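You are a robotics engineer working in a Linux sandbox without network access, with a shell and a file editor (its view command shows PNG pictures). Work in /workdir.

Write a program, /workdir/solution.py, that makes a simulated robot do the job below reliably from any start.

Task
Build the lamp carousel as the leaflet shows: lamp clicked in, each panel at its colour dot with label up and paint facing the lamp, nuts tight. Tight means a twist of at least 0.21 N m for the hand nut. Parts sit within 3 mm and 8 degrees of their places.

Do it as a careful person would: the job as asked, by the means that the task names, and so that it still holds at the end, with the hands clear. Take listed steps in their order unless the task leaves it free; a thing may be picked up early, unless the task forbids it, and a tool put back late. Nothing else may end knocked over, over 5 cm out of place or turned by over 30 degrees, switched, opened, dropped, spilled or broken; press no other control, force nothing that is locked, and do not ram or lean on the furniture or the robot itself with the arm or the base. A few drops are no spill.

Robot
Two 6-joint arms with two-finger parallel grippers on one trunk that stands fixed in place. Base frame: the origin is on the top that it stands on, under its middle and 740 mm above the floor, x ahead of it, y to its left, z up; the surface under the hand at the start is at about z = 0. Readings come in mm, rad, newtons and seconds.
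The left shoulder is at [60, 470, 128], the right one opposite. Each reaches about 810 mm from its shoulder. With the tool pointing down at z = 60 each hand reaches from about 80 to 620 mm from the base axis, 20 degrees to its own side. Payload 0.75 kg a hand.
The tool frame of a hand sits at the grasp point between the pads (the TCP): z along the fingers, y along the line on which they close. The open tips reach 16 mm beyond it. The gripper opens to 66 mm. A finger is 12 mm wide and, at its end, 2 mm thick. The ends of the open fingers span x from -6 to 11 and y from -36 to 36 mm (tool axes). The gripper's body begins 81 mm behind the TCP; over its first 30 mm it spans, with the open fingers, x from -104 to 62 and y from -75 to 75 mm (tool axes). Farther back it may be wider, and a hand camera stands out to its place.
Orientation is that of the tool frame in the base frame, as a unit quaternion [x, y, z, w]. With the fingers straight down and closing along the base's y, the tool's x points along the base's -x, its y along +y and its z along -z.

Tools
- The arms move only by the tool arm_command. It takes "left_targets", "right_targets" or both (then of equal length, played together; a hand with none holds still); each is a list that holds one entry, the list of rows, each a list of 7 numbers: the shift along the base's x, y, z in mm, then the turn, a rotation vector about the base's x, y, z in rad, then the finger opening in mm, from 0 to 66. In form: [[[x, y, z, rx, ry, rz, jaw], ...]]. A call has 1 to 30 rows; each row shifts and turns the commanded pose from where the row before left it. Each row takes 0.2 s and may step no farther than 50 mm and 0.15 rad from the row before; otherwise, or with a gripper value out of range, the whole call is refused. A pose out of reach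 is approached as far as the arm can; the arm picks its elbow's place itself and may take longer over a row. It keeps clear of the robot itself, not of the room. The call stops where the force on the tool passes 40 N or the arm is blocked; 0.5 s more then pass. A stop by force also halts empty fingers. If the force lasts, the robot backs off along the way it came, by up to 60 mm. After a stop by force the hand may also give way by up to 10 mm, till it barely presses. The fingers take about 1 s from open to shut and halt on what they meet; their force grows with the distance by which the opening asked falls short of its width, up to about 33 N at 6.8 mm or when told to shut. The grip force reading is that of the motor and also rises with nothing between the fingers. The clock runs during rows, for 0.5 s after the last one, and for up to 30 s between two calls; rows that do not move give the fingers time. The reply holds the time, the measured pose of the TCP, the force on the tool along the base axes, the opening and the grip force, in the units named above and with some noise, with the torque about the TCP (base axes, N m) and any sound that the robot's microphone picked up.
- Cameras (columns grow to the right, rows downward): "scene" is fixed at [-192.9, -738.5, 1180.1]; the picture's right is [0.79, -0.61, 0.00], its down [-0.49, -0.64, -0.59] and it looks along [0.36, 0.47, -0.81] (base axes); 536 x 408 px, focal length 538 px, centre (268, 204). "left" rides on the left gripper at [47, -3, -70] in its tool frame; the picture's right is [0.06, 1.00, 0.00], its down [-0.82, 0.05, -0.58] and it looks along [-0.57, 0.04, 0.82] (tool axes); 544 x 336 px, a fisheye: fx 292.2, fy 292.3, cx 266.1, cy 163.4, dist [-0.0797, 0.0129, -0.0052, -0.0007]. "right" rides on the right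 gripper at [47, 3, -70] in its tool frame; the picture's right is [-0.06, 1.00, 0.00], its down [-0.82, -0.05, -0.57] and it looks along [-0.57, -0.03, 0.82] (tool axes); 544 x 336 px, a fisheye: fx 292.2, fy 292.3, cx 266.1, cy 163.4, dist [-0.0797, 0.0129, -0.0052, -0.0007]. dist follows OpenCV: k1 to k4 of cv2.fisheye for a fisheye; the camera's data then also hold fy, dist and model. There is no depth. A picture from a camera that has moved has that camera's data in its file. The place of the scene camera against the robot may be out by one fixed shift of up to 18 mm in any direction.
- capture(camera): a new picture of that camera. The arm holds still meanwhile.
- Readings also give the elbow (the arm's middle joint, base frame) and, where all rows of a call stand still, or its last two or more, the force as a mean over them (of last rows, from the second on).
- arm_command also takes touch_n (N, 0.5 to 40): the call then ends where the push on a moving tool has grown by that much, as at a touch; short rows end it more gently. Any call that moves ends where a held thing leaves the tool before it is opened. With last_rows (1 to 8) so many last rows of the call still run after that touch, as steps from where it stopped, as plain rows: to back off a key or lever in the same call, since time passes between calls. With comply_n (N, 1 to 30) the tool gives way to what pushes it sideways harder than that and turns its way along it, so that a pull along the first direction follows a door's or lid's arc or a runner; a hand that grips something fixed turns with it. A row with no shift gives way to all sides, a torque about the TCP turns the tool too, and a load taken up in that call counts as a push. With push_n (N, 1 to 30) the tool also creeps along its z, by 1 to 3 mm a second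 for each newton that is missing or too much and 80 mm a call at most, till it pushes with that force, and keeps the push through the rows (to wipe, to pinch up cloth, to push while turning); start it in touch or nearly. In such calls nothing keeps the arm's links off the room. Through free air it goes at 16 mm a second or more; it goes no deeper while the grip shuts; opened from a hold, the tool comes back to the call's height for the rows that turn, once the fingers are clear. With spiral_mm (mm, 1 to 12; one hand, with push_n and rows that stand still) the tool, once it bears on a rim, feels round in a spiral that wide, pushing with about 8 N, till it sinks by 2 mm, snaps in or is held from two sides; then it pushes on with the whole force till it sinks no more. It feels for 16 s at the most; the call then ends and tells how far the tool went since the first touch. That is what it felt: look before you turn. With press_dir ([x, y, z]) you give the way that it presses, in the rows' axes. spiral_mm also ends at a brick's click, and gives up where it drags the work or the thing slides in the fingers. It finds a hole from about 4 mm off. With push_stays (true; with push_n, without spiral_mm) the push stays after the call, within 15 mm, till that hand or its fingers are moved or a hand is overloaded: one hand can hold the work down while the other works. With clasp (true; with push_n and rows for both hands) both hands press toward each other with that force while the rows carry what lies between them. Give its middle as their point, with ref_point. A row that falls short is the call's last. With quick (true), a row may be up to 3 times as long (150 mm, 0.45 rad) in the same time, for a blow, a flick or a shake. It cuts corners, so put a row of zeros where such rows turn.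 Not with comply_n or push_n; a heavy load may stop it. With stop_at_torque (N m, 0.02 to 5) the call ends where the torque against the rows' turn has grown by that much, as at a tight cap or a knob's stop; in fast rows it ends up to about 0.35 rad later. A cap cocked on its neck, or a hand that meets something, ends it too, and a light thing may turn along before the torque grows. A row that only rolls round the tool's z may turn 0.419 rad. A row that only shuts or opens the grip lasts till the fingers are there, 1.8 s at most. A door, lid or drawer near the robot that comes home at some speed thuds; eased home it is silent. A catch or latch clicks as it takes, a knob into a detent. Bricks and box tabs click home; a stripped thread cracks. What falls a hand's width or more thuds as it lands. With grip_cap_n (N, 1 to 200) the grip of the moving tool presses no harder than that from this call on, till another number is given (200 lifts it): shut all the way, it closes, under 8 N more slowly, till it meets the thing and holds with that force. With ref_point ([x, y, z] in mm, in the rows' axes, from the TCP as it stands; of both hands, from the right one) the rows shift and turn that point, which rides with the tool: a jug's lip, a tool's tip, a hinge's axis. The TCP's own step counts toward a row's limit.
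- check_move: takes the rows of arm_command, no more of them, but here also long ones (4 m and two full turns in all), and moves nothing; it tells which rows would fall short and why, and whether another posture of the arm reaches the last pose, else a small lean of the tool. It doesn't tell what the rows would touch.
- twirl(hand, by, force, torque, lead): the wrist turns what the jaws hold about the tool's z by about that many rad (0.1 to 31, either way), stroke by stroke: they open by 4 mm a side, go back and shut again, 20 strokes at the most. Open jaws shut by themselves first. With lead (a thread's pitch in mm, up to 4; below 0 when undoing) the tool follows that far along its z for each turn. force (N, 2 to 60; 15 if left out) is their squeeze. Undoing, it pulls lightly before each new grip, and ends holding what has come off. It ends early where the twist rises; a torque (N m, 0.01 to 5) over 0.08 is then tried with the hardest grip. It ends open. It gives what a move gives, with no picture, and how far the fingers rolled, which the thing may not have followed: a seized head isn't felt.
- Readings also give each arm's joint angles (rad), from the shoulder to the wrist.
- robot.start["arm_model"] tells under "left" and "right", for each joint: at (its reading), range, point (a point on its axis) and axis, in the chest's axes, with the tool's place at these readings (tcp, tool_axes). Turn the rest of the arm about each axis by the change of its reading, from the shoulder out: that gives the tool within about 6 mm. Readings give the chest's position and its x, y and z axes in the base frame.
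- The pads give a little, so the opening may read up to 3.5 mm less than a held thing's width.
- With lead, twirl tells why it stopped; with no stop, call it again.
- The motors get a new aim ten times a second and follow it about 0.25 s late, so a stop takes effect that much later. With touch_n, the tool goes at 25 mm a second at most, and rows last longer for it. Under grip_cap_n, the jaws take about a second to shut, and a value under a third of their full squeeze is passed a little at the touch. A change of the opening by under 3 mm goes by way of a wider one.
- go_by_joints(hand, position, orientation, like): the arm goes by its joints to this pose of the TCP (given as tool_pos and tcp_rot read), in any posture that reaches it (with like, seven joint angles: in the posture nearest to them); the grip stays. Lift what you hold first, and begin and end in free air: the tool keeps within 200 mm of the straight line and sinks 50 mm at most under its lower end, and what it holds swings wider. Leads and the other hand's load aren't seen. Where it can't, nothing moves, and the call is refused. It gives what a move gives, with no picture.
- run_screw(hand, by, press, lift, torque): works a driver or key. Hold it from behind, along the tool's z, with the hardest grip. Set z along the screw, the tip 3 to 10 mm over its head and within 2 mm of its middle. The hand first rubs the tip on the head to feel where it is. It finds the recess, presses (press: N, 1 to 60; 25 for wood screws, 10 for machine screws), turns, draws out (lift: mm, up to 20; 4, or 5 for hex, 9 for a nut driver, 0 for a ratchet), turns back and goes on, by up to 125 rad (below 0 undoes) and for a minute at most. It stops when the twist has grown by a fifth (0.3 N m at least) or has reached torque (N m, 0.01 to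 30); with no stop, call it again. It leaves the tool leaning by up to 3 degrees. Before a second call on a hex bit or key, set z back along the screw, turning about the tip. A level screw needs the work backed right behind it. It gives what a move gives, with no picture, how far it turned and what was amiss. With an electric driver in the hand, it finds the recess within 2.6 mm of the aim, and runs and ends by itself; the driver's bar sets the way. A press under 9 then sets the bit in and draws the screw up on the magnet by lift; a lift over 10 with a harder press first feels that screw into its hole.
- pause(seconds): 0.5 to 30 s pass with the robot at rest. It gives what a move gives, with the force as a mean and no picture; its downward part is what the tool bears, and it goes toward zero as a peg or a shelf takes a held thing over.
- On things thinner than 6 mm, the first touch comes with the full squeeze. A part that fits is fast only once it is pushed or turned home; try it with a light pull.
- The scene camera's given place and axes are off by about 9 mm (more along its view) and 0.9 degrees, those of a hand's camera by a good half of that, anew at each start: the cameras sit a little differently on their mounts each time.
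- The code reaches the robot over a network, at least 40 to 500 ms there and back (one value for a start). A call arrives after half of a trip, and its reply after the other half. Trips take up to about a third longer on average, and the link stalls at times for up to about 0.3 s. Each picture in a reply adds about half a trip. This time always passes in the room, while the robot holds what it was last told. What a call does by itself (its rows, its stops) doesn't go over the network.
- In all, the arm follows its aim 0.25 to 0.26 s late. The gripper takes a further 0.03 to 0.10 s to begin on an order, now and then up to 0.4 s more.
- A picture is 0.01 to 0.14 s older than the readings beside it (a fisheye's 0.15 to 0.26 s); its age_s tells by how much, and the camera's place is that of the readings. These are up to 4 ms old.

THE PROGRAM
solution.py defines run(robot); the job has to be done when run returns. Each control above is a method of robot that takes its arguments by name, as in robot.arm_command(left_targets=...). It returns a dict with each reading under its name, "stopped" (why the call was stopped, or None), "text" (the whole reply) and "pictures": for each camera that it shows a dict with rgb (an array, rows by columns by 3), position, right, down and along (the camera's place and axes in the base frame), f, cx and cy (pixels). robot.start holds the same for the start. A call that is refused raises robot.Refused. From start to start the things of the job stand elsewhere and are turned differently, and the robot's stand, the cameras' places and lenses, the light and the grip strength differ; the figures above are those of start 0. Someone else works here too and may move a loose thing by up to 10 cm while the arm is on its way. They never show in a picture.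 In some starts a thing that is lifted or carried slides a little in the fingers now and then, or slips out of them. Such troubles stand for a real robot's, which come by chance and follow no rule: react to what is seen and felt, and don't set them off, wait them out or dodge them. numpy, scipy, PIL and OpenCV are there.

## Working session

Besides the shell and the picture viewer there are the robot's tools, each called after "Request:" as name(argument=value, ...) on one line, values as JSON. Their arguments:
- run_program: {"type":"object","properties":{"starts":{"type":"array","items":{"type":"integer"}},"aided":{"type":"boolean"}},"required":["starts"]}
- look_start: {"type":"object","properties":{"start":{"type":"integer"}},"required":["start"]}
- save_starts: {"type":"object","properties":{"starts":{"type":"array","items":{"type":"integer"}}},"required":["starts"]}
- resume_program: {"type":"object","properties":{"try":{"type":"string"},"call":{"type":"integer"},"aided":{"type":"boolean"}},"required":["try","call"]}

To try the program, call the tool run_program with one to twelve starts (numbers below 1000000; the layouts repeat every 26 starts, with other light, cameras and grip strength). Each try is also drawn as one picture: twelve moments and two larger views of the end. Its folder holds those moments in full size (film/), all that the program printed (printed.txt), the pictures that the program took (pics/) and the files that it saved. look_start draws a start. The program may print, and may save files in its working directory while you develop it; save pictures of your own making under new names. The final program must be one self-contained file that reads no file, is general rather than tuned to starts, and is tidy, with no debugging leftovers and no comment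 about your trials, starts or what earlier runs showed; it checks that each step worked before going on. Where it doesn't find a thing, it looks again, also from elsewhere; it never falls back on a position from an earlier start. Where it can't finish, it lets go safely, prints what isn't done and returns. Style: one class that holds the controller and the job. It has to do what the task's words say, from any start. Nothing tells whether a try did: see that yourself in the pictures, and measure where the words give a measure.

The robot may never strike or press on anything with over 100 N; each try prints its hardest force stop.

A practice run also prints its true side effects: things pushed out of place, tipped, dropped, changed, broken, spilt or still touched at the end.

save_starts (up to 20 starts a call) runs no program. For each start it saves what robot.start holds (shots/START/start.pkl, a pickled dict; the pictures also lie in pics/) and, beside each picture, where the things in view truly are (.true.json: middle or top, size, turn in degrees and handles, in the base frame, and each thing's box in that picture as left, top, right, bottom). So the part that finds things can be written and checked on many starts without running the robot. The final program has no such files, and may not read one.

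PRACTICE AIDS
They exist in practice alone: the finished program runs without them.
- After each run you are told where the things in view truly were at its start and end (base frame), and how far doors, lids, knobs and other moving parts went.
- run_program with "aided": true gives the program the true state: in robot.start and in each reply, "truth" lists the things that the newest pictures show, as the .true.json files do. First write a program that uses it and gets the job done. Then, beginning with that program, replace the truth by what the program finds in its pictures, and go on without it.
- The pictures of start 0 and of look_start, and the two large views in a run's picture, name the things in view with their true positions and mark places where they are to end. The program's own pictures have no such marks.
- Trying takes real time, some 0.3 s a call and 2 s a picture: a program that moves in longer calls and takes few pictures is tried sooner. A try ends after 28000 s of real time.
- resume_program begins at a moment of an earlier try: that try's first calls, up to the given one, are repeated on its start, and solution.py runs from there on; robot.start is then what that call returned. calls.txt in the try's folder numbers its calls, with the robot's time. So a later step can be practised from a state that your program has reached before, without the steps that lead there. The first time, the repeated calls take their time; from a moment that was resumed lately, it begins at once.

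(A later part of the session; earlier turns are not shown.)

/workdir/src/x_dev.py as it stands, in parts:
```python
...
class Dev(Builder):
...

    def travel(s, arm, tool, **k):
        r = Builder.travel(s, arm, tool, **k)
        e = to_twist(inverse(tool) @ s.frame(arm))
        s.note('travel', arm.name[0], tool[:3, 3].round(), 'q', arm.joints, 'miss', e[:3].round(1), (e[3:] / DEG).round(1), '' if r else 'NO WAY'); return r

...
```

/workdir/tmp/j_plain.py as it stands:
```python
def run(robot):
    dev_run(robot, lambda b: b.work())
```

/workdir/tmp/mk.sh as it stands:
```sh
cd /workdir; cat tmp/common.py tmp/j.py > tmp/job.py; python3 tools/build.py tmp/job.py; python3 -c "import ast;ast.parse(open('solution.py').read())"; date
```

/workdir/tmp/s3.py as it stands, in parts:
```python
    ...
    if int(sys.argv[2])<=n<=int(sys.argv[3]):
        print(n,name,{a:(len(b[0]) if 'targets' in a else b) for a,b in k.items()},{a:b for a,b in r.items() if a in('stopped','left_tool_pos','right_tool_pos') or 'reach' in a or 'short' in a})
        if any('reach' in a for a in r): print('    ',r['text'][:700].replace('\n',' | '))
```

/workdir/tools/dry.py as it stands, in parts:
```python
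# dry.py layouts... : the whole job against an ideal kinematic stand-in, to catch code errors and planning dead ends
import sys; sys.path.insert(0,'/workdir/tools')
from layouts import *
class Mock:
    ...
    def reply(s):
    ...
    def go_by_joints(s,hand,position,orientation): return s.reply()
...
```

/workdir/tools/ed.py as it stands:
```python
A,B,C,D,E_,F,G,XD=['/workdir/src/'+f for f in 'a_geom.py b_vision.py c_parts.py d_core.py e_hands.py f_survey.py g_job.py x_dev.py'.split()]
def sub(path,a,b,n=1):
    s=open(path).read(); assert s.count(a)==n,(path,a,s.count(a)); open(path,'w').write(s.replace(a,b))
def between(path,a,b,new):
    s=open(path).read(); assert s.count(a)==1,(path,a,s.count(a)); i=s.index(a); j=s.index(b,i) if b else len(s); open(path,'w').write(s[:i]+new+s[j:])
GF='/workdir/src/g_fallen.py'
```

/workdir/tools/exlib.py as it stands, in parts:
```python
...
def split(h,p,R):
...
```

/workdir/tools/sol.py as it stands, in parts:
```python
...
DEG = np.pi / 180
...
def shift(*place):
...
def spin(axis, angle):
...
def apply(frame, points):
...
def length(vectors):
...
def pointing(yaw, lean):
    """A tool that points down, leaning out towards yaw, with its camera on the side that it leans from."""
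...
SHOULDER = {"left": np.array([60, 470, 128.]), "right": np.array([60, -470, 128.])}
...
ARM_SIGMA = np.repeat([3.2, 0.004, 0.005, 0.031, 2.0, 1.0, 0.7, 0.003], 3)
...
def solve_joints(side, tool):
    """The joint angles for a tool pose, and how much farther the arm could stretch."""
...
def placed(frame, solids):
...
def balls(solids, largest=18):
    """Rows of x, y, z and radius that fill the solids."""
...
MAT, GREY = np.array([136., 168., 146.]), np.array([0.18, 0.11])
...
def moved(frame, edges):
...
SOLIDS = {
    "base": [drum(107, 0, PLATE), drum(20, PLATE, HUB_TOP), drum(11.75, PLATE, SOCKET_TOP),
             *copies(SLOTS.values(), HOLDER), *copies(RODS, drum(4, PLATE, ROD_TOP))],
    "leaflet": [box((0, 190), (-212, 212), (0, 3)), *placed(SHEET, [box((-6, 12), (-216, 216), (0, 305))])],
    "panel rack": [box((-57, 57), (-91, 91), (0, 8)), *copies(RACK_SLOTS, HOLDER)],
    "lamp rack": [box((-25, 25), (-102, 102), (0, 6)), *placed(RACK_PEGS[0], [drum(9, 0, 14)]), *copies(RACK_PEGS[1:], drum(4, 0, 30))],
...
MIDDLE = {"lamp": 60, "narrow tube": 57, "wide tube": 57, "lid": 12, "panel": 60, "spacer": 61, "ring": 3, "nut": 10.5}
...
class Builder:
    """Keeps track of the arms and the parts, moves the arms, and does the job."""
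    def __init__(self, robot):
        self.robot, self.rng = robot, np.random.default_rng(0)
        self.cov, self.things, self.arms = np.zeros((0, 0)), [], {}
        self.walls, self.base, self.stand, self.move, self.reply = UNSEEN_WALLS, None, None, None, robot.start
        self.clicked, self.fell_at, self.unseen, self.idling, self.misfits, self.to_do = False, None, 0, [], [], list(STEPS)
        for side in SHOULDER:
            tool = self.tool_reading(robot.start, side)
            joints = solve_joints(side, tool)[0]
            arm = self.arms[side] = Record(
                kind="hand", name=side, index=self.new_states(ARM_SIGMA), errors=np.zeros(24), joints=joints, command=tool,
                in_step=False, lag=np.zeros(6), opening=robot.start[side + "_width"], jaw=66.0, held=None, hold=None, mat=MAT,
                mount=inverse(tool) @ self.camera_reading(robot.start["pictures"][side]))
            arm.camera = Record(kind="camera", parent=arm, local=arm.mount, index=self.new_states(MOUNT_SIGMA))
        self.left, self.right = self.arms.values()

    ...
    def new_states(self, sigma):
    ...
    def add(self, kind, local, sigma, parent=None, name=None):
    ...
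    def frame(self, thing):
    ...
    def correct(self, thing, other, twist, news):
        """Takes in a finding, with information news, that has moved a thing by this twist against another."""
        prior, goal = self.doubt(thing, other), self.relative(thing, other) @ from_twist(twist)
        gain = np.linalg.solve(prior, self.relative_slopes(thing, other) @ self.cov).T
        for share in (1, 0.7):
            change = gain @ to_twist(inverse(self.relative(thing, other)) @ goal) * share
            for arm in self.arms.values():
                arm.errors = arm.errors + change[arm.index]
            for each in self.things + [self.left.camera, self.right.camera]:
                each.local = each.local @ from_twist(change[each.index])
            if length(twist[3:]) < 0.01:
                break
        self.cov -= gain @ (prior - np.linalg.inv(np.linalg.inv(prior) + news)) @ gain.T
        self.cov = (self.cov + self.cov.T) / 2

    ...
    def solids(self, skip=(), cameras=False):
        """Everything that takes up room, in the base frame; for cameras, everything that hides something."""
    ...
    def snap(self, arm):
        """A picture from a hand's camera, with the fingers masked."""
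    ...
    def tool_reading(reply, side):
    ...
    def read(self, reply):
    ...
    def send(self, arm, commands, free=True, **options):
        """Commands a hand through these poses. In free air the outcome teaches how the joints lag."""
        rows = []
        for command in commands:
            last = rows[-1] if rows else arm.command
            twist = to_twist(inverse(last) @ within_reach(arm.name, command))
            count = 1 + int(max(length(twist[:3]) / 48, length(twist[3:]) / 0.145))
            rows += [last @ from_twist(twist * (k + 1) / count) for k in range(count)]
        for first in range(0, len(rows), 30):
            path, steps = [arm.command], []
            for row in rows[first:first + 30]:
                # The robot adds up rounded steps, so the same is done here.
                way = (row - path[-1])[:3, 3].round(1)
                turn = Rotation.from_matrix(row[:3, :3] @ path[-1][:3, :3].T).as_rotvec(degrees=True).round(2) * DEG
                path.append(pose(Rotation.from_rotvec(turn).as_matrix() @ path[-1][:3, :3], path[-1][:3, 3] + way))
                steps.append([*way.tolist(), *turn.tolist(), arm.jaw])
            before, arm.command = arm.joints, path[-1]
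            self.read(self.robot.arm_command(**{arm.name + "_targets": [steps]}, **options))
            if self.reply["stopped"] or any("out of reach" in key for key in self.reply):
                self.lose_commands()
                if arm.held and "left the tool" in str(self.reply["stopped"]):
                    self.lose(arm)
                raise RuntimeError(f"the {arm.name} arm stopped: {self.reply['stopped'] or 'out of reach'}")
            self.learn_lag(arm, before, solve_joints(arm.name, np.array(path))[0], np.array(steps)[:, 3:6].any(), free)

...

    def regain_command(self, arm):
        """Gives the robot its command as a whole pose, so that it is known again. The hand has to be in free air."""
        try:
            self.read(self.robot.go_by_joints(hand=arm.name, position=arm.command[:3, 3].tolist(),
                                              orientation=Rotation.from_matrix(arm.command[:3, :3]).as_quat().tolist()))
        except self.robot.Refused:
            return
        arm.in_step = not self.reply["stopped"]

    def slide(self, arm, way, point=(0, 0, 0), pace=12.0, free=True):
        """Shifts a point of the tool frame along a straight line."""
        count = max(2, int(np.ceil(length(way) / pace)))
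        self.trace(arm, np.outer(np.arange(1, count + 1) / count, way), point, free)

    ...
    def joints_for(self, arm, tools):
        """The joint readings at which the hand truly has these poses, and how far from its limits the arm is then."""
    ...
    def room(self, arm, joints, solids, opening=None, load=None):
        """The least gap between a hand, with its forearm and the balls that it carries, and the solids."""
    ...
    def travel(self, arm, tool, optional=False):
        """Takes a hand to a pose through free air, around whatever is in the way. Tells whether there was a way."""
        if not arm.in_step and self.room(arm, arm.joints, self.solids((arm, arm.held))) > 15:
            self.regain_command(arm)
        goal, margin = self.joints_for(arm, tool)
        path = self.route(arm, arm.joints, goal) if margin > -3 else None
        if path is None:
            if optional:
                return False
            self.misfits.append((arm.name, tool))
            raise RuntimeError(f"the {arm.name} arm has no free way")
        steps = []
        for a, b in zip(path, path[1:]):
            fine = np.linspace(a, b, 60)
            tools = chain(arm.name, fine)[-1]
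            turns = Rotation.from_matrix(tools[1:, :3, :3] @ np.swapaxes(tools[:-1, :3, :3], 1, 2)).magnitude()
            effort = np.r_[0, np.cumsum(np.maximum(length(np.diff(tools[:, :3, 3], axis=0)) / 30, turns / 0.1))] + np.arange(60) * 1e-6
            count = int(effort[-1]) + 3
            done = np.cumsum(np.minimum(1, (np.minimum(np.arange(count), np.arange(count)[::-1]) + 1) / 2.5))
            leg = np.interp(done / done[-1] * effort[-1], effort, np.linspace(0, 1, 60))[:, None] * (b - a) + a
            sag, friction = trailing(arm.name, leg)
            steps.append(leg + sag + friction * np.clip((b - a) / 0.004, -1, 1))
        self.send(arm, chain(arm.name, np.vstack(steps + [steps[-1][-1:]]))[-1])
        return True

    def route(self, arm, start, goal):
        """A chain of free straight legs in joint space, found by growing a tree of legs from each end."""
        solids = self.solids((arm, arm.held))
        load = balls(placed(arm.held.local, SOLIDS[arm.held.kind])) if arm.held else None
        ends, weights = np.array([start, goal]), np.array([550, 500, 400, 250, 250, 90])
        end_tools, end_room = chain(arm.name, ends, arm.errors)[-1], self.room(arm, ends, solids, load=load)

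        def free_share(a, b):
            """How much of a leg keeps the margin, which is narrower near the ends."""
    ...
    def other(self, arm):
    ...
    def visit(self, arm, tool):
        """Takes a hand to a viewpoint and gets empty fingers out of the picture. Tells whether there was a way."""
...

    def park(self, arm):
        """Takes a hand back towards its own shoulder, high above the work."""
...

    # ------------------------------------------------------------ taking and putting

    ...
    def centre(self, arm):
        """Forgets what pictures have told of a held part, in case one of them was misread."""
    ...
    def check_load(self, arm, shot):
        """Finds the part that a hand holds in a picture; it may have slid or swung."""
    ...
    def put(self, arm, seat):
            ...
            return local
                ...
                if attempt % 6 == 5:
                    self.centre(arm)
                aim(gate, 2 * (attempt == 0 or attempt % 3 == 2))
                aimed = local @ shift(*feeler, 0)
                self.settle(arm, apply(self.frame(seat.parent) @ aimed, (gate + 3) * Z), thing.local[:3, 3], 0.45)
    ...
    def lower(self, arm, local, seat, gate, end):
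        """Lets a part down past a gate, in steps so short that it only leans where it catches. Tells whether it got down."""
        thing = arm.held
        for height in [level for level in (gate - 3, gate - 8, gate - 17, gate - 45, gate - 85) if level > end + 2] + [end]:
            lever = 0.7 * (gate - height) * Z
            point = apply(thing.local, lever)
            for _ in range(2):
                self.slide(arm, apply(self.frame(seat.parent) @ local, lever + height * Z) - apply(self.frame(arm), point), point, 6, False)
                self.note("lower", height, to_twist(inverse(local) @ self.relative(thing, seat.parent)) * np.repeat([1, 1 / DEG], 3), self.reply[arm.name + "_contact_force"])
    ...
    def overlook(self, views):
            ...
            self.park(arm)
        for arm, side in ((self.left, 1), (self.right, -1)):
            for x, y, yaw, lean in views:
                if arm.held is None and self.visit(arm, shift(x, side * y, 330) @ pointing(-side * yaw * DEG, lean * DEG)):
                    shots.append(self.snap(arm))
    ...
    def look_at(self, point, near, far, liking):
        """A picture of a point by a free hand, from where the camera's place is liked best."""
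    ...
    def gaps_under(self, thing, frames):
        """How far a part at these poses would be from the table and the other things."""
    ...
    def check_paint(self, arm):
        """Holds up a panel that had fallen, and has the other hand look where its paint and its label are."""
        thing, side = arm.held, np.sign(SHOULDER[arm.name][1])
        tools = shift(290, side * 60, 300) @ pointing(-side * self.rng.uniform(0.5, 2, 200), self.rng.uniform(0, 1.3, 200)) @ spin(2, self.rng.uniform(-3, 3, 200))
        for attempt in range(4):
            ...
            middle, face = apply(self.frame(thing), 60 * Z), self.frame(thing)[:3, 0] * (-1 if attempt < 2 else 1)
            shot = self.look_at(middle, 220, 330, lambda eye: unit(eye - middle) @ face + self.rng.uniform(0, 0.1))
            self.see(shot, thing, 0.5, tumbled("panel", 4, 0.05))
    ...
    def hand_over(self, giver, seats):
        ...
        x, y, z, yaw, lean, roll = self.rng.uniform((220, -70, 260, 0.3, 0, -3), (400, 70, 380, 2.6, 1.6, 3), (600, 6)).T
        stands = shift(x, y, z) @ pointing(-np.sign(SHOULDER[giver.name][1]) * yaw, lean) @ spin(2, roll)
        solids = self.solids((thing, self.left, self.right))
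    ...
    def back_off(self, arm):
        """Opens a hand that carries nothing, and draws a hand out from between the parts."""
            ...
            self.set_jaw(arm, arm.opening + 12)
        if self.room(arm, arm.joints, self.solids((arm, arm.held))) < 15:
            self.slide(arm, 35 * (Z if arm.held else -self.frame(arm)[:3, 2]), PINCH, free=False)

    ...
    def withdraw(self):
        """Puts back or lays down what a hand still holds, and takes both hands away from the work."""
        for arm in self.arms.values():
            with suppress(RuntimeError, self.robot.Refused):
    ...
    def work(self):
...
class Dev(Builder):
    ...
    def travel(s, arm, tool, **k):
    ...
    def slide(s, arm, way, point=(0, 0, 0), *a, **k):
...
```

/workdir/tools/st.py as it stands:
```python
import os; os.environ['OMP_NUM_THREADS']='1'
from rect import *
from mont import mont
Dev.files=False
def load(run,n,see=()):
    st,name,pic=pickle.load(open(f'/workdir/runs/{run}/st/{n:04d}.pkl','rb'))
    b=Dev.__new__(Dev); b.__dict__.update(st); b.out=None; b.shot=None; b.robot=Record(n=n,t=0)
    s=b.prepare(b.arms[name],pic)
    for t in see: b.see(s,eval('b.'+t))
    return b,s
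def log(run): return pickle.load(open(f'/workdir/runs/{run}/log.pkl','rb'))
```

```bash
cd /workdir && cat > tmp/s6.py <<'EOF'
import sys; sys.path.insert(0,'/workdir/tools')
from st import *
import glob
b,s=load('029_start148',sorted(int(os.path.basename(p)[:4]) for p in glob.glob('runs/029_start148/st/*.pkl'))[3])
for a in b.arms.values(): a.errors=a.errors*0; a.held=None
b.things=[]
import collections
for d in sorted(glob.glob('runs/02[5-9]_start*/log.pkl')):
    L=pickle.load(open(d,'rb')); low=[]
    seen=set()
    for n,name,k,r in [e for e in L if len(e)==4]:
        if 'left_tool_pos' not in r: continue
        if length(np.subtract(r['left_tool_pos'],r['right_tool_pos']))>330: continue
        for a in b.arms.values(): a.joints=solve_joints(a.name,Builder.tool_reading(r,a.name))[0]; a.opening=r[a.name+'_width']
        R=[float(b.room(a,a.joints,[x for x in b.solids((a,),cameras=True)],a.opening)) for a in b.arms.values()]
        keys=[x for x in r if 'out of reach' in x and 'other' in str(r[x])]
        if keys:
            if round(min(R)) not in seen: print(d[5:18],n,np.round(R),str(r[keys[0]])[:90])
            seen.add(round(min(R)))
        elif min(r['left_tool_pos'][2],r['right_tool_pos'][2])>60: low.append((round(min(R)),n))
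    print(d[5:18],'lowest free',sorted(low)[:3])
EOF
python3 tmp/s6.py 2>&1 | cut -c1-200 | head -90
```

```text
025_start117/ lowest free [(3, 127), (14, 126), (15, 310)]
025_start118/ lowest free [(14, 410), (18, 412), (19, 40)]
025_start119/ lowest free [(9, 132), (12, 459), (13, 458)]
025_start120/ lowest free [(14, 77), (17, 76), (19, 75)]
025_start121/ lowest free [(13, 704), (16, 661), (19, 125)]
025_start122/ lowest free [(9, 77), (17, 76), (19, 78)]
025_start123/ lowest free [(10, 506), (11, 460), (12, 44)]
025_start124/ lowest free [(0, 226), (15, 215), (20, 124)]
025_start125/ lowest free [(7, 686), (14, 275), (15, 391)]
025_start126/ lowest free [(2, 485), (5, 484), (6, 261)]
025_start127/ lowest free [(21, 270), (21, 276), (21, 279)]
027_start134/ lowest free [(-4, 81), (6, 82), (7, 80)]
027_start135/ lowest free [(3, 269), (3, 273), (3, 274)]
027_start136/ lowest free [(-10, 127), (-7, 84), (-3, 569)]
027_start137/ lowest free [(16, 420), (19, 65), (20, 299)]
027_start138/ lowest free [(7, 128), (9, 127), (9, 176)]
027_start139/ lowest free [(-1, 77), (4, 78), (8, 44)]
027_start140/ lowest free [(-5, 575), (-2, 576), (-1, 577)]
027_start141/ lowest free [(-38, 275), (17, 859), (17, 860)]
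027_start142/ lowest free [(3, 138), (9, 82), (9, 85)]
027_start143/ lowest free [(22, 77), (22, 582), (23, 127)]
027_start144/ lowest free [(16, 199), (16, 202), (16, 203)]
027_start145/ lowest free [(11, 564), (13, 93), (13, 96)]
028_start146/ lowest free [(1, 74), (3, 376), (4, 379)]
028_start147/ lowest free [(16, 80), (17, 94), (17, 95)]
028_start148/ lowest free [(12, 439), (13, 124), (19, 337)]
028_start149/ lowest free [(8, 79), (16, 78), (19, 80)]
028_start155/ lowest free [(2, 80), (6, 864), (7, 81)]
028_start167/ lowest free [(9, 93), (19, 87), (20, 85)]
028_start170/ lowest free [(15, 1469), (16, 908), (16, 909)]
028_start171/ lowest free [(9, 442), (9, 443), (10, 441)]
028_start172/ lowest free [(0, 382), (1, 398), (2, 380)]
028_start176/ lowest free [(19, 624), (20, 388), (22, 292)]
028_start197/ lowest free [(3, 142), (6, 651), (8, 141)]
028_start223/ lowest free [(7, 298), (10, 610), (12, 609)]
029_start148/ 107 [-13. -10.] row 5 (row 5: the arm would meet the other arm; short by 14.0 mm and 0.035 rad)
029_start148/ 108 [-14. -11.] row 1 (row 1: the arm would meet the other arm; short by 28.0 mm and 0.0 rad)
029_start148/ lowest free [(4, 126), (10, 125), (12, 121)]
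029_start149/ 207 [-13. -32.] row 2 (row 2: the arm would meet the other arm; short by 4.0 mm and 0.0 rad)
029_start149/ 229 [-22. -23.] row 9 (row 9: the arm would meet the other arm; short by 5.0 mm and 0.0 rad)
029_start149/ 252 [-35. -45.] row 4 (row 4: the arm would meet the other arm; short by 18.0 mm and 0.017 rad)
029_start149/ 254 [-34. -30.] row 3 (row 3: the arm would meet the other arm; short by 10.0 mm and 0.0 rad)
029_start149/ 256 [-27. -23.] row 1 (row 1: the arm would meet the other arm; short by 4.0 mm and 0.0 rad)
029_start149/ 257 [-28. -24.] row 2 (row 2: the arm would meet the other arm; short by 5.0 mm and 0.0 rad)
029_start149/ 258 [-29. -25.] row 1 (row 1: the arm would meet the other arm; short by 4.0 mm and 0.0 rad)
029_start149/ lowest free [(-48, 253), (-37, 208), (-35, 255)]
029_start155/ 301 [ -9. -20.] row 3 (row 3: the arm would meet the other arm; short by 4.0 mm and 0.035 rad)
029_start155/ 302 [-10. -13.] row 8 (row 8: the arm would meet the other arm; short by 9.0 mm and 0.052 rad)
029_start155/ lowest free [(-35, 108), (-13, 304), (0, 303)]
029_start170/ 109 [-21. -19.] row 15 (row 15: the arm would meet the other arm; short by 24.0 mm and 0.017 rad)
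029_start170/ 132 [-22. -21.] row 21 (row 21: the arm would meet the other arm; short by 11.0 mm and 0.0 rad)
029_start170/ 133 [-23. -21.] row 1 (row 1: the arm would meet the other arm; short by 19.0 mm and 0.0 rad)
029_start170/ lowest free [(-24, 110), (-23, 111), (20, 70)]
```

```bash
cd /workdir && cat > tmp/s7.py <<'EOF'
import sys; sys.path.insert(0,'/workdir/tools')
from st import *
L=log(sys.argv[1])
for n,name,k,r in L:
    if int(sys.argv[2])<=n<=int(sys.argv[3]) and name!='capture':
        t=[x for x in k if 'targets' in x]
        if t:
            rows=np.array(k[t[0]][0]); side=t[0].split('_')[0]
            R=Rotation.identity()
            for w in rows: R=Rotation.from_rotvec(w[3:6])*R
            print(n,side,len(rows),rows[:,:3].sum(0).round(),R.as_rotvec(degrees=True).round(),'->',np.round(r[side+'_tool_pos']),Builder.tool_reading(r,side)[:3,2].round(2),[str(r[x])[:200] for x in r if 'out of reach' in x],r.get('stopped'))
        else: print(n,name,k.get('hand'),np.round(k.get('position',0)),r.get('stopped'))
        if n==int(sys.argv[4]): print(r['text'][:1200])
EOF
python3 tmp/s7.py 029_start148 105 130 107 | cut -c1-330
```

```text
106 right 30 [ -5. 280.  64.] [ 12.  29. -91.] -> [242. -86. 356.] [-0.11  0.42 -0.9 ] [] None
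107 right 11 [ 34.  68. -58.] [-2.  4. -5.] -> [265. -39. 316.] [-0.13  0.41 -0.9 ] ['row 5 (row 5: the arm would meet the other arm; short by 14.0 mm and 0.035 rad)'] None
time_s: 246.1
left_tool_pos: [327.8, -187.4, 192.6]
left_tcp_rot: [0.662, 0.572, -0.362, 0.323]
left_contact_force: [2.6, 3.9, -2.3]
left_torque: [-0.79, 0.16, -0.32]
left_width: 65.9
left_gripper_force: 0.1
left_joint angles: [1.037, 0.885, 0.0, 0.597, 0.726, 0.904, -0.913]
left_elbow: [197.5, 236.4, 271.4]
right_tool_pos: [265.0, -38.9, 316.2]
right_tcp_rot: [0.535, 0.816, 0.138, -0.169]
right_contact_force: [-4.2, -7.8, -1.5]
right_torque: [-0.05, -0.01, -0.37]
right_width: 47.3
right_gripper_force: 18.7
right_joint angles: [0.988, 0.258, 0.0, 0.995, 0.339, 1.599, 2.208]
right_elbow: [131.2, -355.1, 403.2]
right hand out of reach, approached as far as the arm can: row 5 (row 5: the arm would meet the other arm; short by 14.0 mm and 0.035 rad)
right joints allow a turn about the tool's z of: [0.524, -2.793]
chest position: [-0.2, 0.0, 127.9]
chest axes: [[1.0, 0.0, 0.0], [0.0, 1.0, 0.0], [0.0, 0.0, 1.0]]
108 left 4 [ 5. 34. 37.] [0. 0. 0.] -> [ 328. -187.  193.] [-0.11 -0.84 -0.53] ['row 1 (row 1: the arm would meet the other arm; short by 28.0 mm and 0.0 rad)'] None
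109 left 4 [ 5. 34. 37.] [0. 0. 0.] -> [ 328. -187.  193.] [-0.11 -0.84 -0.53] ['row 1 (row 1: the arm would meet the other arm; short by 31.0 mm and 0.0 rad)'] None
110 left 4 [ 4. 34. 37.] [0. 0. 0.] -> [ 328. -187.  193.] [-0.11 -0.84 -0.53] ['row 1 (row 1: the arm would meet the other arm; short by 32.0 mm and 0.0 rad)'] None
111 left 4 [ 4. 34. 37.] [0. 0. 0.] -> [ 328. -187.  193.] [-0.11 -0.84 -0.53] ['row 1 (row 1: the arm would meet the other arm; short by 29.0 mm and 0.0 rad)'] None
112 left 4 [ 4. 34. 37.] [0. 0. 0.] -> [ 328. -187.  193.] [-0.11 -0.84 -0.53] ['row 1 (row 1: the arm would meet the other arm; short by 27.0 mm and 0.0 rad)'] None
113 left 4 [ 4. 34. 37.] [0. 0. 0.] -> [ 328. -187.  193.] [-0.11 -0.84 -0.53] ['row 1 (row 1: the arm would meet the other arm; short by 30.0 mm and 0.0 rad)'] None
114 left 4 [ 4. 34. 37.] [0. 0. 0.] -> [ 328. -187.  193.] [-0.11 -0.84 -0.53] ['row 1 (row 1: the arm would meet the other arm; short by 30.0 mm and 0.0 rad)'] None
115 left 4 [ 4. 34. 37.] [0. 0. 0.] -> [ 329. -187.  193.] [-0.11 -0.84 -0.53] ['row 1 (row 1: the arm would meet the other arm; short by 29.0 mm and 0.0 rad)'] None
116 left 4 [ 4. 34. 37.] [0. 0. 0.] -> [ 329. -187.  194.] [-0.11 -0.84 -0.53] ['row 1 (row 1: the arm would meet the other arm; short by 29.0 mm and 0.0 rad)'] None
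117 right 30 [-178. -281. -118.] [  0. -12. 120.] -> [  84. -316.  204.] [-0.24 -0.18 -0.96] [] None
118 right 5 [ 48. -23. -73.] [-3.  0.  5.] -> [ 132. -338.  129.] [-0.22 -0.25 -0.94] [] None
120 right 5 [19. 22. -4.] [0. 0. 0.] -> [ 148. -320.  125.] [-0.23 -0.26 -0.94] [] None
121 right 3 [-4. -4. -6.] [0. 0. 0.] -> [ 147. -321.  120.] [-0.23 -0.26 -0.94] [] None
122 right 3 [-1. -0. -4.] [0. 0. 0.] -> [ 146. -322.  118.] [-0.23 -0.25 -0.94] [] None
123 right 3 [-0.  0. -0.] [0. 0. 0.] -> [ 146. -321.  117.] [-0.23 -0.25 -0.94] [] None
124 right 1 [0. 0. 0.] [0. 0. 0.] -> [ 146. -320.  117.] [-0.23 -0.25 -0.94] [] None
125 right 4 [ 5. 17. 37.] [0. 0. 0.] -> [ 150. -308.  150.] [-0.23 -0.26 -0.94] [] None
126 right 4 [ 4. 13. 33.] [0. 0. 0.] -> [ 156. -294.  182.] [-0.23 -0.26 -0.94] [] None
127 right 10 [ 93. -68. 112.] [ 15. -16. -32.] -> [ 248. -358.  291.] [-0.01  0.07 -1.  ] [] None
```

```bash
cd /workdir && cp -r src bak/src_12 && cat > tmp/e.py <<'EOF'
from ed import *
between(D,'    def regain_command(self, arm):','    def slide(self','''    def regain_command(self, arm):
        """Once a hand is in free air, gives the robot its command as a whole pose, so that it is known again."""
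        if not arm.in_step and self.room(arm, arm.joints, self.solids((arm, arm.held))) > 15:
            with suppress(self.robot.Refused):
                self.read(self.robot.go_by_joints(hand=arm.name, position=arm.command[:3, 3].tolist(),
                                                  orientation=Rotation.from_matrix(arm.command[:3, :3]).as_quat().tolist()))
                arm.in_step = not self.reply["stopped"]

''')
sub(D,'''        """Takes a hand to a pose through free air, around whatever is in the way. Tells whether there was a way."""
        if not arm.in_step and self.room(arm, arm.joints, self.solids((arm, arm.held))) > 15:
            self.regain_command(arm)
        goal, margin = self.joints_for(arm, tool)
        path = self.route(arm, arm.joints, goal) if margin > -3 else None
        if path is None:
''','''        """Takes a hand to a pose through free air. Unless that is optional, the other arm makes way. Tells whether there was a way."""
        self.regain_command(arm)
        path = self.route(arm, tool)
        if path is None and not optional and self.park(self.other(arm), optional=True):
            path = self.route(arm, tool)
        if path is None:
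''')
sub(D,'''[steps[-1][-1:]]))[-1])
        return True
''','''[steps[-1][-1:]]))[-1])
        self.regain_command(arm)
        return True
''')
sub(D,'''    def route(self, arm, start, goal):
        """A chain of free straight legs in joint space, found by growing a tree of legs from each end."""
        solids = self.solids((arm, arm.held))
        load = balls(placed(arm.held.local, SOLIDS[arm.held.kind])) if arm.held else None
''','''    def route(self, arm, tool):
        """A chain of free straight legs in joint space, found by growing a tree of legs from each end; or None."""
        start, (goal, reach), solids = arm.joints, self.joints_for(arm, tool), self.solids((arm, arm.held))
        load = balls(placed(arm.held.local, SOLIDS[arm.held.kind])) if arm.held else None
        if min(reach, self.room(arm, goal, self.solids((arm, *self.things)), load=load)) < -3:
            return None
''')
between(E_,'    def park(self, arm):','    # ------------------------------------------------------------ taking','''    def park(self, arm, optional=False):
        """Takes a hand back towards its own shoulder, high above the work. Tells whether it has moved."""
        tool = shift(250, arm.side * 370, 290) @ pointing(-arm.side * 0.5, 0)
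        return length(self.frame(arm)[:3, 3] - tool[:3, 3]) > 20 and self.travel(arm, tool, optional)

    def hold_up(self, arm, height, axis, way):
        """Holds a part over the middle of the table, with one of its axes turned some way, for the other hand to look at."""
        yaw, lean, roll = self.rng.uniform((0.5, 0, -3), (2, 1.3, 3), (200, 3)).T
        tools = shift(290, arm.side * 60, height) @ pointing(-arm.side * yaw, lean) @ spin(2, roll)
        frames, merit = tools @ arm.held.local, self.merit(arm, tools, 0, arm.opening, self.solids((arm.held, self.left, self.right)))
        merit *= np.exp(3 * frames[:, :3, :3] @ axis @ way) * self.gaps_under(arm.held, frames).clip(0)
        self.park(self.other(arm))
        self.travel(arm, tools[merit.argmax()])

''')
sub(D,'''kind="hand", name=side, index=self.new_states(ARM_SIGMA), errors=np.zeros(24), joints=joints, command=tool,
                in_step=False, lag=np.zeros(6), opening=robot.start[side + "_width"], jaw=66.0, held=None, hold=None, mat=MAT,
                mount=''','''kind="hand", name=side, side=np.sign(SHOULDER[side][1]), index=self.new_states(ARM_SIGMA), errors=np.zeros(24),
                joints=joints, command=tool, in_step=False, lag=np.zeros(6), opening=robot.start[side + "_width"], jaw=66.0,
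                held=None, hold=None, mat=MAT, mount=''')
between(GF,'''        thing, side = arm.held, np.sign(SHOULDER[arm.name][1])
        tools = shift(290''','''            shot = self.look_at(middle, 220''','''        thing = arm.held
        for back in (X, X, -X, -X):
            self.hold_up(arm, 300, back, (0.3, arm.side, -0.3))
            self.check_load(arm, self.snap(arm))
            middle, face = apply(self.frame(thing), 60 * Z), self.frame(thing)[:3, :3] @ -back
''')
sub(GF,'pointing(-np.sign(SHOULDER[giver.name][1]) * yaw, lean)','pointing(-giver.side * yaw, lean)')
sub(F,'''        for arm, side in ((self.left, 1), (self.right, -1)):
            for x, y, yaw, lean in views:
                if arm.held is None and self.visit(arm, shift(x, side * y, 330) @ pointing(-side * yaw * DEG, lean * DEG)):''','''        for arm in self.arms.values():
            for x, y, yaw, lean in views:
                if arm.held is None and self.visit(arm, shift(x, arm.side * y, 330) @ pointing(-arm.side * yaw * DEG, lean * DEG)):''')
sub(G,'''        self.centre(arm)
        shots = self.views_of''','''        self.centre(arm)
        self.hold_up(arm, 200 + 2 * MIDDLE[thing.kind], Z, Z)
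        shots = self.views_of''')
sub(G,'''        if self.room(arm, arm.joints, self.solids((arm, arm.held))) < 15:
            self.slide''','''        if self.room(arm, arm.joints, self.solids((self.left, self.right, arm.held))) < 15:
            self.slide''')
sub(G,'''        for arm in self.arms.values():
            self.back_off(arm)
        shots = []''','''        for arm in self.arms.values():
            with suppress(RuntimeError):
                self.back_off(arm)
        shots = []''')
sub(G,'''        """Puts back or lays down what a hand still holds, and takes both hands away from the work."""
        for arm in self.arms.values():''','''        """Puts back or lays down what a hand still holds, and takes both hands away from the work. Each has two tries."""
        for arm in 2 * [self.left, self.right]:''')
EOF
PYTHONPATH=tools:$PYTHONPATH python3 tmp/e.py && grep -n "route(" src/*.py tools/*.py tmp/t*.py | head; python3 tools/build.py lib; (python3 tmp/t.py 15 3 & python3 tmp/t.py 18 19; wait) | cut -c1-700
```

```text
src/d_core.py:327:        path = self.route(arm, tool)
src/d_core.py:329:            path = self.route(arm, tool)
src/d_core.py:350:    def route(self, arm, tool):
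tools/final.py:1105:        path = self.route(arm, arm.joints, goal) if margin > -3 else None
tools/final.py:1125:    def route(self, arm, start, goal):
tools/sol.py:1105:        path = self.route(arm, arm.joints, goal) if margin > -3 else None
tools/sol.py:1125:    def route(self, arm, start, goal):Traceback (most recent call last):
  File "/workdir/tmp/t.py", line 20, in <module>
    for arm in b.arms.values(): b.park(arm)
                                ~~~~~~^^^^^
  File "/workdir/tools/sol.py", line 1296, in park
    return length(self.frame(arm)[:3, 3] - tool[:3, 3]) > 20 and self.travel(arm, tool, optional)
                                                                 ~~~~~~~~~~~^^^^^^^^^^^^^^^^^^^^^
TypeError: Dev.travel() takes 3 positional arguments but 4 were given
Traceback (most recent call last):
  File "/workdir/tmp/t.py", line 20, in <module>
    for arm in b.arms.values(): b.park(arm)
                                ~~~~~~^^^^^
  File "/workdir/tools/sol.py", line 1296, in park
    return length(self.frame(arm)[:3, 3] - tool[:3, 3]) > 20 and self.travel(arm, tool, optional)
                                                                 ~~~~~~~~~~~^^^^^^^^^^^^^^^^^^^^^
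TypeError: Dev.travel() takes 3 positional arguments but 4 were given
```

```bash
cd /workdir && sed -i 's/def travel(s, arm, tool, \*\*k):/def travel(s, arm, tool, *a, **k):/; s/Builder.travel(s, arm, tool, \*\*k)/Builder.travel(s, arm, tool, *a, **k)/' src/x_dev.py && grep -n "def travel" tools/dry.py; python3 tools/build.py lib; (python3 tmp/t.py 15 3 & python3 tmp/t.py 18 19; wait) | cut -c1-700
```

```text
The carousel is built.
15 cpu44 calls 1015 t1773 lam:R0(1.00) nar:R8(.95) wid:R8(.96) lid:R0(.40) blu:R24(.49) <r 0.24 0.53 h0.0> Sr0(1.00) yel:L10(.46) yel:R0(.86) <r 0.34 0.53 h0.0> Sr0(0.94) red:L24(.67) <r 0.29 0.62 h0.0> Sr0(0.95) ora:L24(.66) <l 0.32 0.59 h0.0> Sr24(0.73) gre:L8(.89) <l 0.30 0.70 h0.0> Sl8(0.89) pur:L8(.76) <l 0.28 0.60 h0.0> Sr0(1.00) spa:R16(.06) spa:L40(.10) spa:R16(.56) spa:R16(.56) <r 0.31 0.59 h0.0> Sr0(0.94) <r 0.35 0.55 h0.0> Sr0(1.00) <l -0.32 0.59 h0.0> Sr24(0.73) <l 0.29 0.51 h0.0> Sl8(0.89) <r 0.33 0.55 h0.0> Sr0(1.00) <r 0.32 0.57 h0.0> Sr0(0.95) rin:L16(.45) nut:R0(.01) nut:L12(.01) nut:R0(.51) nut:R0(.51) BAD 0 []
The carousel is built.
18 cpu47 calls 988 t1766 lam:R0(1.00) nar:R16(.92) wid:R16(.68) lid:R0(.36) blu:L0(.98) <l 0.29 0.55 h0.0> Sl0(0.98) yel:L16(.85) <l 0.22 0.53 h0.0> Sl16(0.89) red:L0(.41) red:R0(.68) <r 0.30 0.62 h0.0> Sr0(0.99) ora:L0(.89) <l 0.30 0.81 h0.0> Sr16(0.89) gre:L0(.85) <l 0.28 0.51 h0.0> Sl0(0.99) pur:L16(.70) <l 0.31 0.56 h0.0> Sr0(0.87) spa:R40(.24) spa:R16(.50) spa:R16(.53) <r 0.34 0.50 h0.0> Sl16(0.89) <l 0.33 0.59 h0.0> Sl0(0.98) <r 0.33 0.52 h0.0> Sl0(0.89) <l 0.30 0.59 h0.0> Sl0(1.00) <l 0.27 0.69 h0.0> Sr0(0.87) <r -0.33 0.57 h0.0> Sr0(0.99) rin:L0(.60) nut:R0(.17) nut:L4(.29) nut:R4(.27) nut:R0(.51) BAD 0 []
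The carousel is built.
3 cpu47 calls 982 t1754 lam:R0(1.00) nar:R8(.96) wid:R8(.96) lid:R0(.38) blu:L0(.99) <l 0.45 0.62 h0.0> Sl0(0.99) yel:L16(.80) <l 0.37 0.55 h0.0> Sr8(0.96) red:L0(.47) red:R0(.79) <r 0.31 0.44 h0.0> Sr0(0.99) ora:L0(.90) <l 0.37 0.66 h0.0> Sr8(0.94) gre:L0(.81) <l 0.33 0.57 h0.0> Sr0(1.00) pur:L24(.66) <l 0.22 0.55 h0.0> Sr0(0.88) spa:R32(.26) spa:R0(.53) spa:R16(.57) <l 0.35 0.46 h0.0> Sr8(0.96) <l 0.29 0.60 h0.0> Sl0(0.98) <l 0.31 0.53 h0.0> Sr8(0.94) <r 0.25 0.55 h0.0> Sr0(0.99) <r 0.28 0.50 h0.0> Sr0(0.88) <r -0.28 0.57 h0.0> Sr0(0.98) rin:L0(.60) nut:R0(.12) nut:L4(.21) nut:R0(.33) nut:R0(.51) BAD 0 []
The carousel is built.
19 cpu46 calls 978 t1745 lam:R0(1.00) nar:R16(.92) wid:R16(.75) lid:R0(.40) blu:L0(.99) <l 0.28 0.58 h0.0> Sl0(0.99) yel:L16(.89) <l 0.36 0.57 h0.0> Sr8(0.97) red:L0(.48) red:R0(.80) <r 0.33 0.61 h0.0> Sr0(0.98) ora:L0(.92) <l 0.30 0.53 h0.0> Sr16(0.88) gre:L0(.60) <l 0.38 0.53 h0.0> Sr0(1.00) pur:L16(.72) <l 0.29 0.57 h0.0> Sr0(0.90) spa:R32(.26) spa:R16(.47) spa:R0(.53) <r 0.32 0.55 h0.0> Sr8(0.96) <l 0.27 0.40 h0.0> Sl0(0.99) <l 0.26 0.54 h0.0> Sr16(0.88) <r 0.28 0.50 h0.0> Sr0(1.00) <r 0.34 0.58 h0.0> Sr0(0.89) <r 0.36 0.60 h0.0> Sr0(0.98) rin:L0(.61) nut:R0(.14) nut:L4(.23) nut:R4(.25) nut:R0(.51) BAD 0 []
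```

```bash
cd /workdir && cp tmp/j_ring.py tmp/j.py && bash tmp/mk.sh
```

```text
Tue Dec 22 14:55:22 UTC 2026
```

Request:
run_program(starts=[148,149,155,170], aided=true)

```text
start 148: the program ran to its end; ended at 982 s after 465 calls; force stops 0; side effects: none; picture: runs/030_start148/film.png
truly, at the start (base frame, mm): carousel base middle [281.0, -7.0, 77.0], turned -87.0 degrees; red exposure panel middle [275.0, 272.0, 68.0], turned -101.0 degrees; yellow exposure panel middle [212.0, 348.0, 68.0], turned -101.0 degrees; blue exposure panel middle [189.0, 226.0, 68.0], turned -101.0 degrees; orange exposure panel middle [263.0, 211.0, 68.0], turned -101.0 degrees; green exposure panel middle [204.0, 286.0, 68.0], turned -101.0 degrees; purple exposure panel middle [287.0, 333.0, 68.0], turned -101.0 degrees; narrow filter tube middle [259.0, -168.0, 57.0], turned -73.0 degrees; wide filter tube middle [140.0, -353.0, 57.0], turned -88.0 degrees; filter lid middle [442.0, -331.0, 9.0], turned -163.0 degrees; spacer tube middle [348.0, -234.0, 67.0], turned -84.0 degrees; spacer tube middle [353.0, -286.0, 67.0], turned -84.0 degrees; spacer tube middle [358.0, -338.0, 67.0], turned -84.0 degrees; top ring middle [477.0, 280.0, 17.0], turned -89.0 degrees; xenon lamp middle [343.0, -183.0, 69.0], turned -84.0 degrees; hand nut middle [94.0, -187.0, 8.0], turned 69.0 degrees
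truly, at the end (base frame, mm): carousel base middle [281.0, -7.0, 77.0], turned -87.0 degrees; red exposure panel middle [275.0, 273.0, 68.0], turned -101.0 degrees; blue exposure panel middle [319.0, 65.0, 76.0], turned -27.0 degrees; orange exposure panel middle [265.0, 211.0, 68.0], turned -101.0 degrees; green exposure panel middle [204.0, 286.0, 68.0], turned -101.0 degrees; narrow filter tube middle [259.0, -168.0, 57.0], turned -73.0 degrees; wide filter tube middle [281.0, -6.0, 73.0], turned 55.0 degrees; filter lid middle [442.0, -331.0, 9.0], turned -163.0 degrees; spacer tube middle [286.0, -100.0, 77.0], turned -51.0 degrees; spacer tube middle [359.0, 43.0, 77.0], turned 19.0 degrees; spacer tube middle [198.0, 35.0, 77.0], turned -19.0 degrees; top ring middle [280.0, -8.0, 141.0], turned -87.0 degrees; xenon lamp middle [281.0, -7.0, 79.0], turned -71.0 degrees; hand nut middle [94.0, -187.0, 8.0], turned 69.0 degrees; hand nut middle [270.0, -258.0, 8.0], turned -169.0 degrees; hand nut middle [210.0, -296.0, 8.0], turned -144.0 degrees
Trying again: failed on purpose.
Trying again: failed on purpose.
Trying again: dropped on purpose.
Trying again: failed on purpose.
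left to do ['lamp', 'narrow tube', 'wide tube', 'lid', 'blue panel', 'yellow panel', 'red panel', 'orange panel', 'green panel', 'purple panel', 'ring', 'nut', 'nut', 'nut'] calls 465 cpu 48

start 149: the program ran to its end; ended at 799 s after 444 calls; force stops 0; side effects: none; picture: runs/030_start149/film.png
truly, at the start (base frame, mm): carousel base middle [268.0, -12.0, 77.0], turned -94.0 degrees; red exposure panel middle [218.0, 250.0, 68.0], turned -90.0 degrees; yellow exposure panel middle [142.0, 312.0, 68.0], turned -90.0 degrees; blue exposure panel middle [142.0, 188.0, 68.0], turned -90.0 degrees; orange exposure panel middle [218.0, 188.0, 68.0], turned -90.0 degrees; green exposure panel middle [146.0, 250.0, 68.0], turned -90.0 degrees; purple exposure panel middle [218.0, 312.0, 68.0], turned -90.0 degrees; narrow filter tube middle [484.0, -446.0, 57.0], turned 37.0 degrees; wide filter tube middle [95.0, -324.0, 57.0], turned 179.0 degrees; filter lid middle [331.0, -194.0, 9.0], turned -64.0 degrees; spacer tube middle [427.0, -240.0, 67.0], turned -91.0 degrees; spacer tube middle [426.0, -292.0, 67.0], turned -91.0 degrees; spacer tube middle [425.0, -344.0, 67.0], turned -91.0 degrees; top ring middle [438.0, 272.0, 17.0], turned -87.0 degrees; xenon lamp middle [428.0, -188.0, 69.0], turned -91.0 degrees; hand nut middle [260.0, -181.0, 8.0], turned -149.0 degrees
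truly, at the end (base frame, mm): carousel base middle [268.0, -12.0, 77.0], turned -94.0 degrees; red exposure panel middle [218.0, 250.0, 68.0], turned -91.0 degrees; blue exposure panel middle [311.0, 51.0, 76.0], turned -34.0 degrees; orange exposure panel middle [217.0, 188.0, 68.0], turned -91.0 degrees; green exposure panel middle [146.0, 251.0, 68.0], turned -91.0 degrees; purple exposure panel middle [218.0, 312.0, 68.0], turned -91.0 degrees; narrow filter tube middle [484.0, -446.0, 57.0], turned 37.0 degrees; wide filter tube middle [267.0, -12.0, 73.0], turned -95.0 degrees; filter lid middle [331.0, -194.0, 9.0], turned -64.0 degrees; spacer tube middle [192.0, 41.0, 77.0], turned -45.0 degrees; spacer tube middle [353.0, 29.0, 77.0], turned 11.0 degrees; spacer tube middle [261.0, -104.0, 77.0], turned -54.0 degrees; top ring middle [268.0, -11.0, 141.0], turned 146.0 degrees; xenon lamp middle [268.0, -12.0, 79.0], turned -64.0 degrees; hand nut middle [260.0, -181.0, 8.0], turned -149.0 degrees; hand nut middle [89.0, -93.0, 8.0], turned 91.0 degrees
Trying again: failed on purpose.
Trying again: failed on purpose.
Trying again: dropped on purpose.
Trying again: failed on purpose.
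left to do ['lamp', 'narrow tube', 'wide tube', 'lid', 'blue panel', 'yellow panel', 'red panel', 'orange panel', 'green panel', 'purple panel', 'ring', 'nut', 'nut', 'nut'] calls 444 cpu 49

start 155: the program ran to its end; ended at 776 s after 445 calls; force stops 0; side effects: none; picture: runs/030_start155/film.png
truly, at the start (base frame, mm): carousel base middle [308.0, 32.0, 77.0], turned 90.0 degrees; red exposure panel middle [229.0, 298.0, 68.0], turned -73.0 degrees; yellow exposure panel middle [138.0, 336.0, 68.0], turned -73.0 degrees; blue exposure panel middle [174.0, 217.0, 68.0], turned -73.0 degrees; orange exposure panel middle [247.0, 239.0, 68.0], turned -73.0 degrees; green exposure panel middle [160.0, 278.0, 68.0], turned -73.0 degrees; purple exposure panel middle [211.0, 358.0, 68.0], turned -73.0 degrees; narrow filter tube middle [83.0, 60.0, 57.0], turned 116.0 degrees; wide filter tube middle [171.0, -191.0, 57.0], turned -90.0 degrees; filter lid middle [384.0, -132.0, 9.0], turned -130.0 degrees; spacer tube middle [268.0, -186.0, 67.0], turned -84.0 degrees; spacer tube middle [274.0, -238.0, 67.0], turned -84.0 degrees; spacer tube middle [280.0, -290.0, 67.0], turned -84.0 degrees; top ring middle [428.0, 341.0, 17.0], turned -95.0 degrees; xenon lamp middle [263.0, -134.0, 69.0], turned -84.0 degrees; hand nut middle [163.0, -43.0, 8.0], turned 157.0 degrees
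truly, at the end (base frame, mm): carousel base middle [308.0, 32.0, 77.0], turned 90.0 degrees; red exposure panel middle [229.0, 299.0, 68.0], turned -74.0 degrees; yellow exposure panel middle [138.0, 337.0, 68.0], turned -74.0 degrees; blue exposure panel middle [268.0, -35.0, 76.0], turned 150.0 degrees; orange exposure panel middle [246.0, 240.0, 68.0], turned -74.0 degrees; green exposure panel middle [160.0, 279.0, 68.0], turned -74.0 degrees; narrow filter tube middle [83.0, 60.0, 57.0], turned 116.0 degrees; wide filter tube middle [308.0, 32.0, 73.0], turned -106.0 degrees; filter lid middle [384.0, -132.0, 9.0], turned -130.0 degrees; spacer tube middle [309.0, 125.0, 77.0], turned -110.0 degrees; spacer tube middle [227.0, -13.0, 77.0], turned -121.0 degrees; spacer tube middle [388.0, -14.0, 77.0], turned -52.0 degrees; top ring middle [308.0, 33.0, 141.0], turned -150.0 degrees; xenon lamp middle [308.0, 32.0, 79.0], turned -91.0 degrees; hand nut middle [163.0, -43.0, 8.0], turned 157.0 degrees; hand nut middle [180.0, -111.0, 8.0], turned -153.0 degrees
Trying again: failed on purpose.
Trying again: failed on purpose.
Trying again: the left arm has no free way.
Trying again: failed on purpose.
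left to do ['lamp', 'narrow tube', 'wide tube', 'lid', 'blue panel', 'yellow panel', 'red panel', 'orange panel', 'green panel', 'purple panel', 'ring', 'nut', 'nut', 'nut'] calls 445 cpu 39

start 170: the program ran to its end; ended at 967 s after 430 calls; force stops 0; side effects: none; picture: runs/030_start170/film.png
truly, at the start (base frame, mm): carousel base middle [287.0, -61.0, 77.0], turned -86.0 degrees; red exposure panel middle [213.0, 221.0, 68.0], turned -60.0 degrees; yellow exposure panel middle [116.0, 237.0, 68.0], turned -60.0 degrees; blue exposure panel middle [178.0, 130.0, 68.0], turned -60.0 degrees; orange exposure panel middle [244.0, 167.0, 68.0], turned -60.0 degrees; green exposure panel middle [150.0, 185.0, 68.0], turned -60.0 degrees; purple exposure panel middle [182.0, 275.0, 68.0], turned -60.0 degrees; narrow filter tube middle [258.0, -503.0, 57.0], turned -62.0 degrees; wide filter tube middle [470.0, -444.0, 57.0], turned -123.0 degrees; filter lid middle [179.0, -299.0, 9.0], turned -10.0 degrees; spacer tube middle [387.0, -271.0, 67.0], turned -86.0 degrees; spacer tube middle [391.0, -323.0, 67.0], turned -86.0 degrees; spacer tube middle [395.0, -375.0, 67.0], turned -86.0 degrees; top ring middle [439.0, 222.0, 17.0], turned -80.0 degrees; xenon lamp middle [384.0, -219.0, 69.0], turned -86.0 degrees; hand nut middle [102.0, -166.0, 8.0], turned -23.0 degrees
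truly, at the end (base frame, mm): carousel base middle [287.0, -61.0, 77.0], turned -86.0 degrees; red exposure panel middle [213.0, 221.0, 68.0], turned -61.0 degrees; yellow exposure panel middle [116.0, 238.0, 68.0], turned -61.0 degrees; blue exposure panel middle [322.0, 7.0, 76.0], turned -26.0 degrees; orange exposure panel middle [243.0, 167.0, 68.0], turned -61.0 degrees; green exposure panel middle [150.0, 186.0, 68.0], turned -61.0 degrees; purple exposure panel middle [182.0, 275.0, 68.0], turned -61.0 degrees; narrow filter tube middle [258.0, -503.0, 57.0], turned -62.0 degrees; wide filter tube middle [287.0, -60.0, 73.0], turned -82.0 degrees; filter lid middle [179.0, -299.0, 9.0], turned -10.0 degrees; spacer tube middle [204.0, -19.0, 77.0], turned -35.0 degrees; spacer tube middle [365.0, -9.0, 77.0], turned 20.0 degrees; spacer tube middle [293.0, -153.0, 77.0], turned -65.0 degrees; top ring middle [287.0, -60.0, 141.0], turned 33.0 degrees; xenon lamp middle [287.0, -61.0, 79.0], turned -44.0 degrees; hand nut middle [102.0, -166.0, 8.0], turned -23.0 degrees
Trying again: failed on purpose.
Trying again: failed on purpose.
Trying again: dropped on purpose.
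Trying again: failed on purpose.
left to do ['lamp', 'narrow tube', 'wide tube', 'lid', 'blue panel', 'yellow panel', 'red panel', 'orange panel', 'green panel', 'purple panel', 'ring', 'nut', 'nut', 'nut'] calls 430 cpu 47
```

```bash
cd /workdir && cp -r src bak/src_13 && cp tmp/j_plain.py tmp/j.py && bash tmp/mk.sh && df -h . | tail -1
```

```text
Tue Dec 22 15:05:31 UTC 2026
/dev/vda        252G   31G   51G  38% /
```

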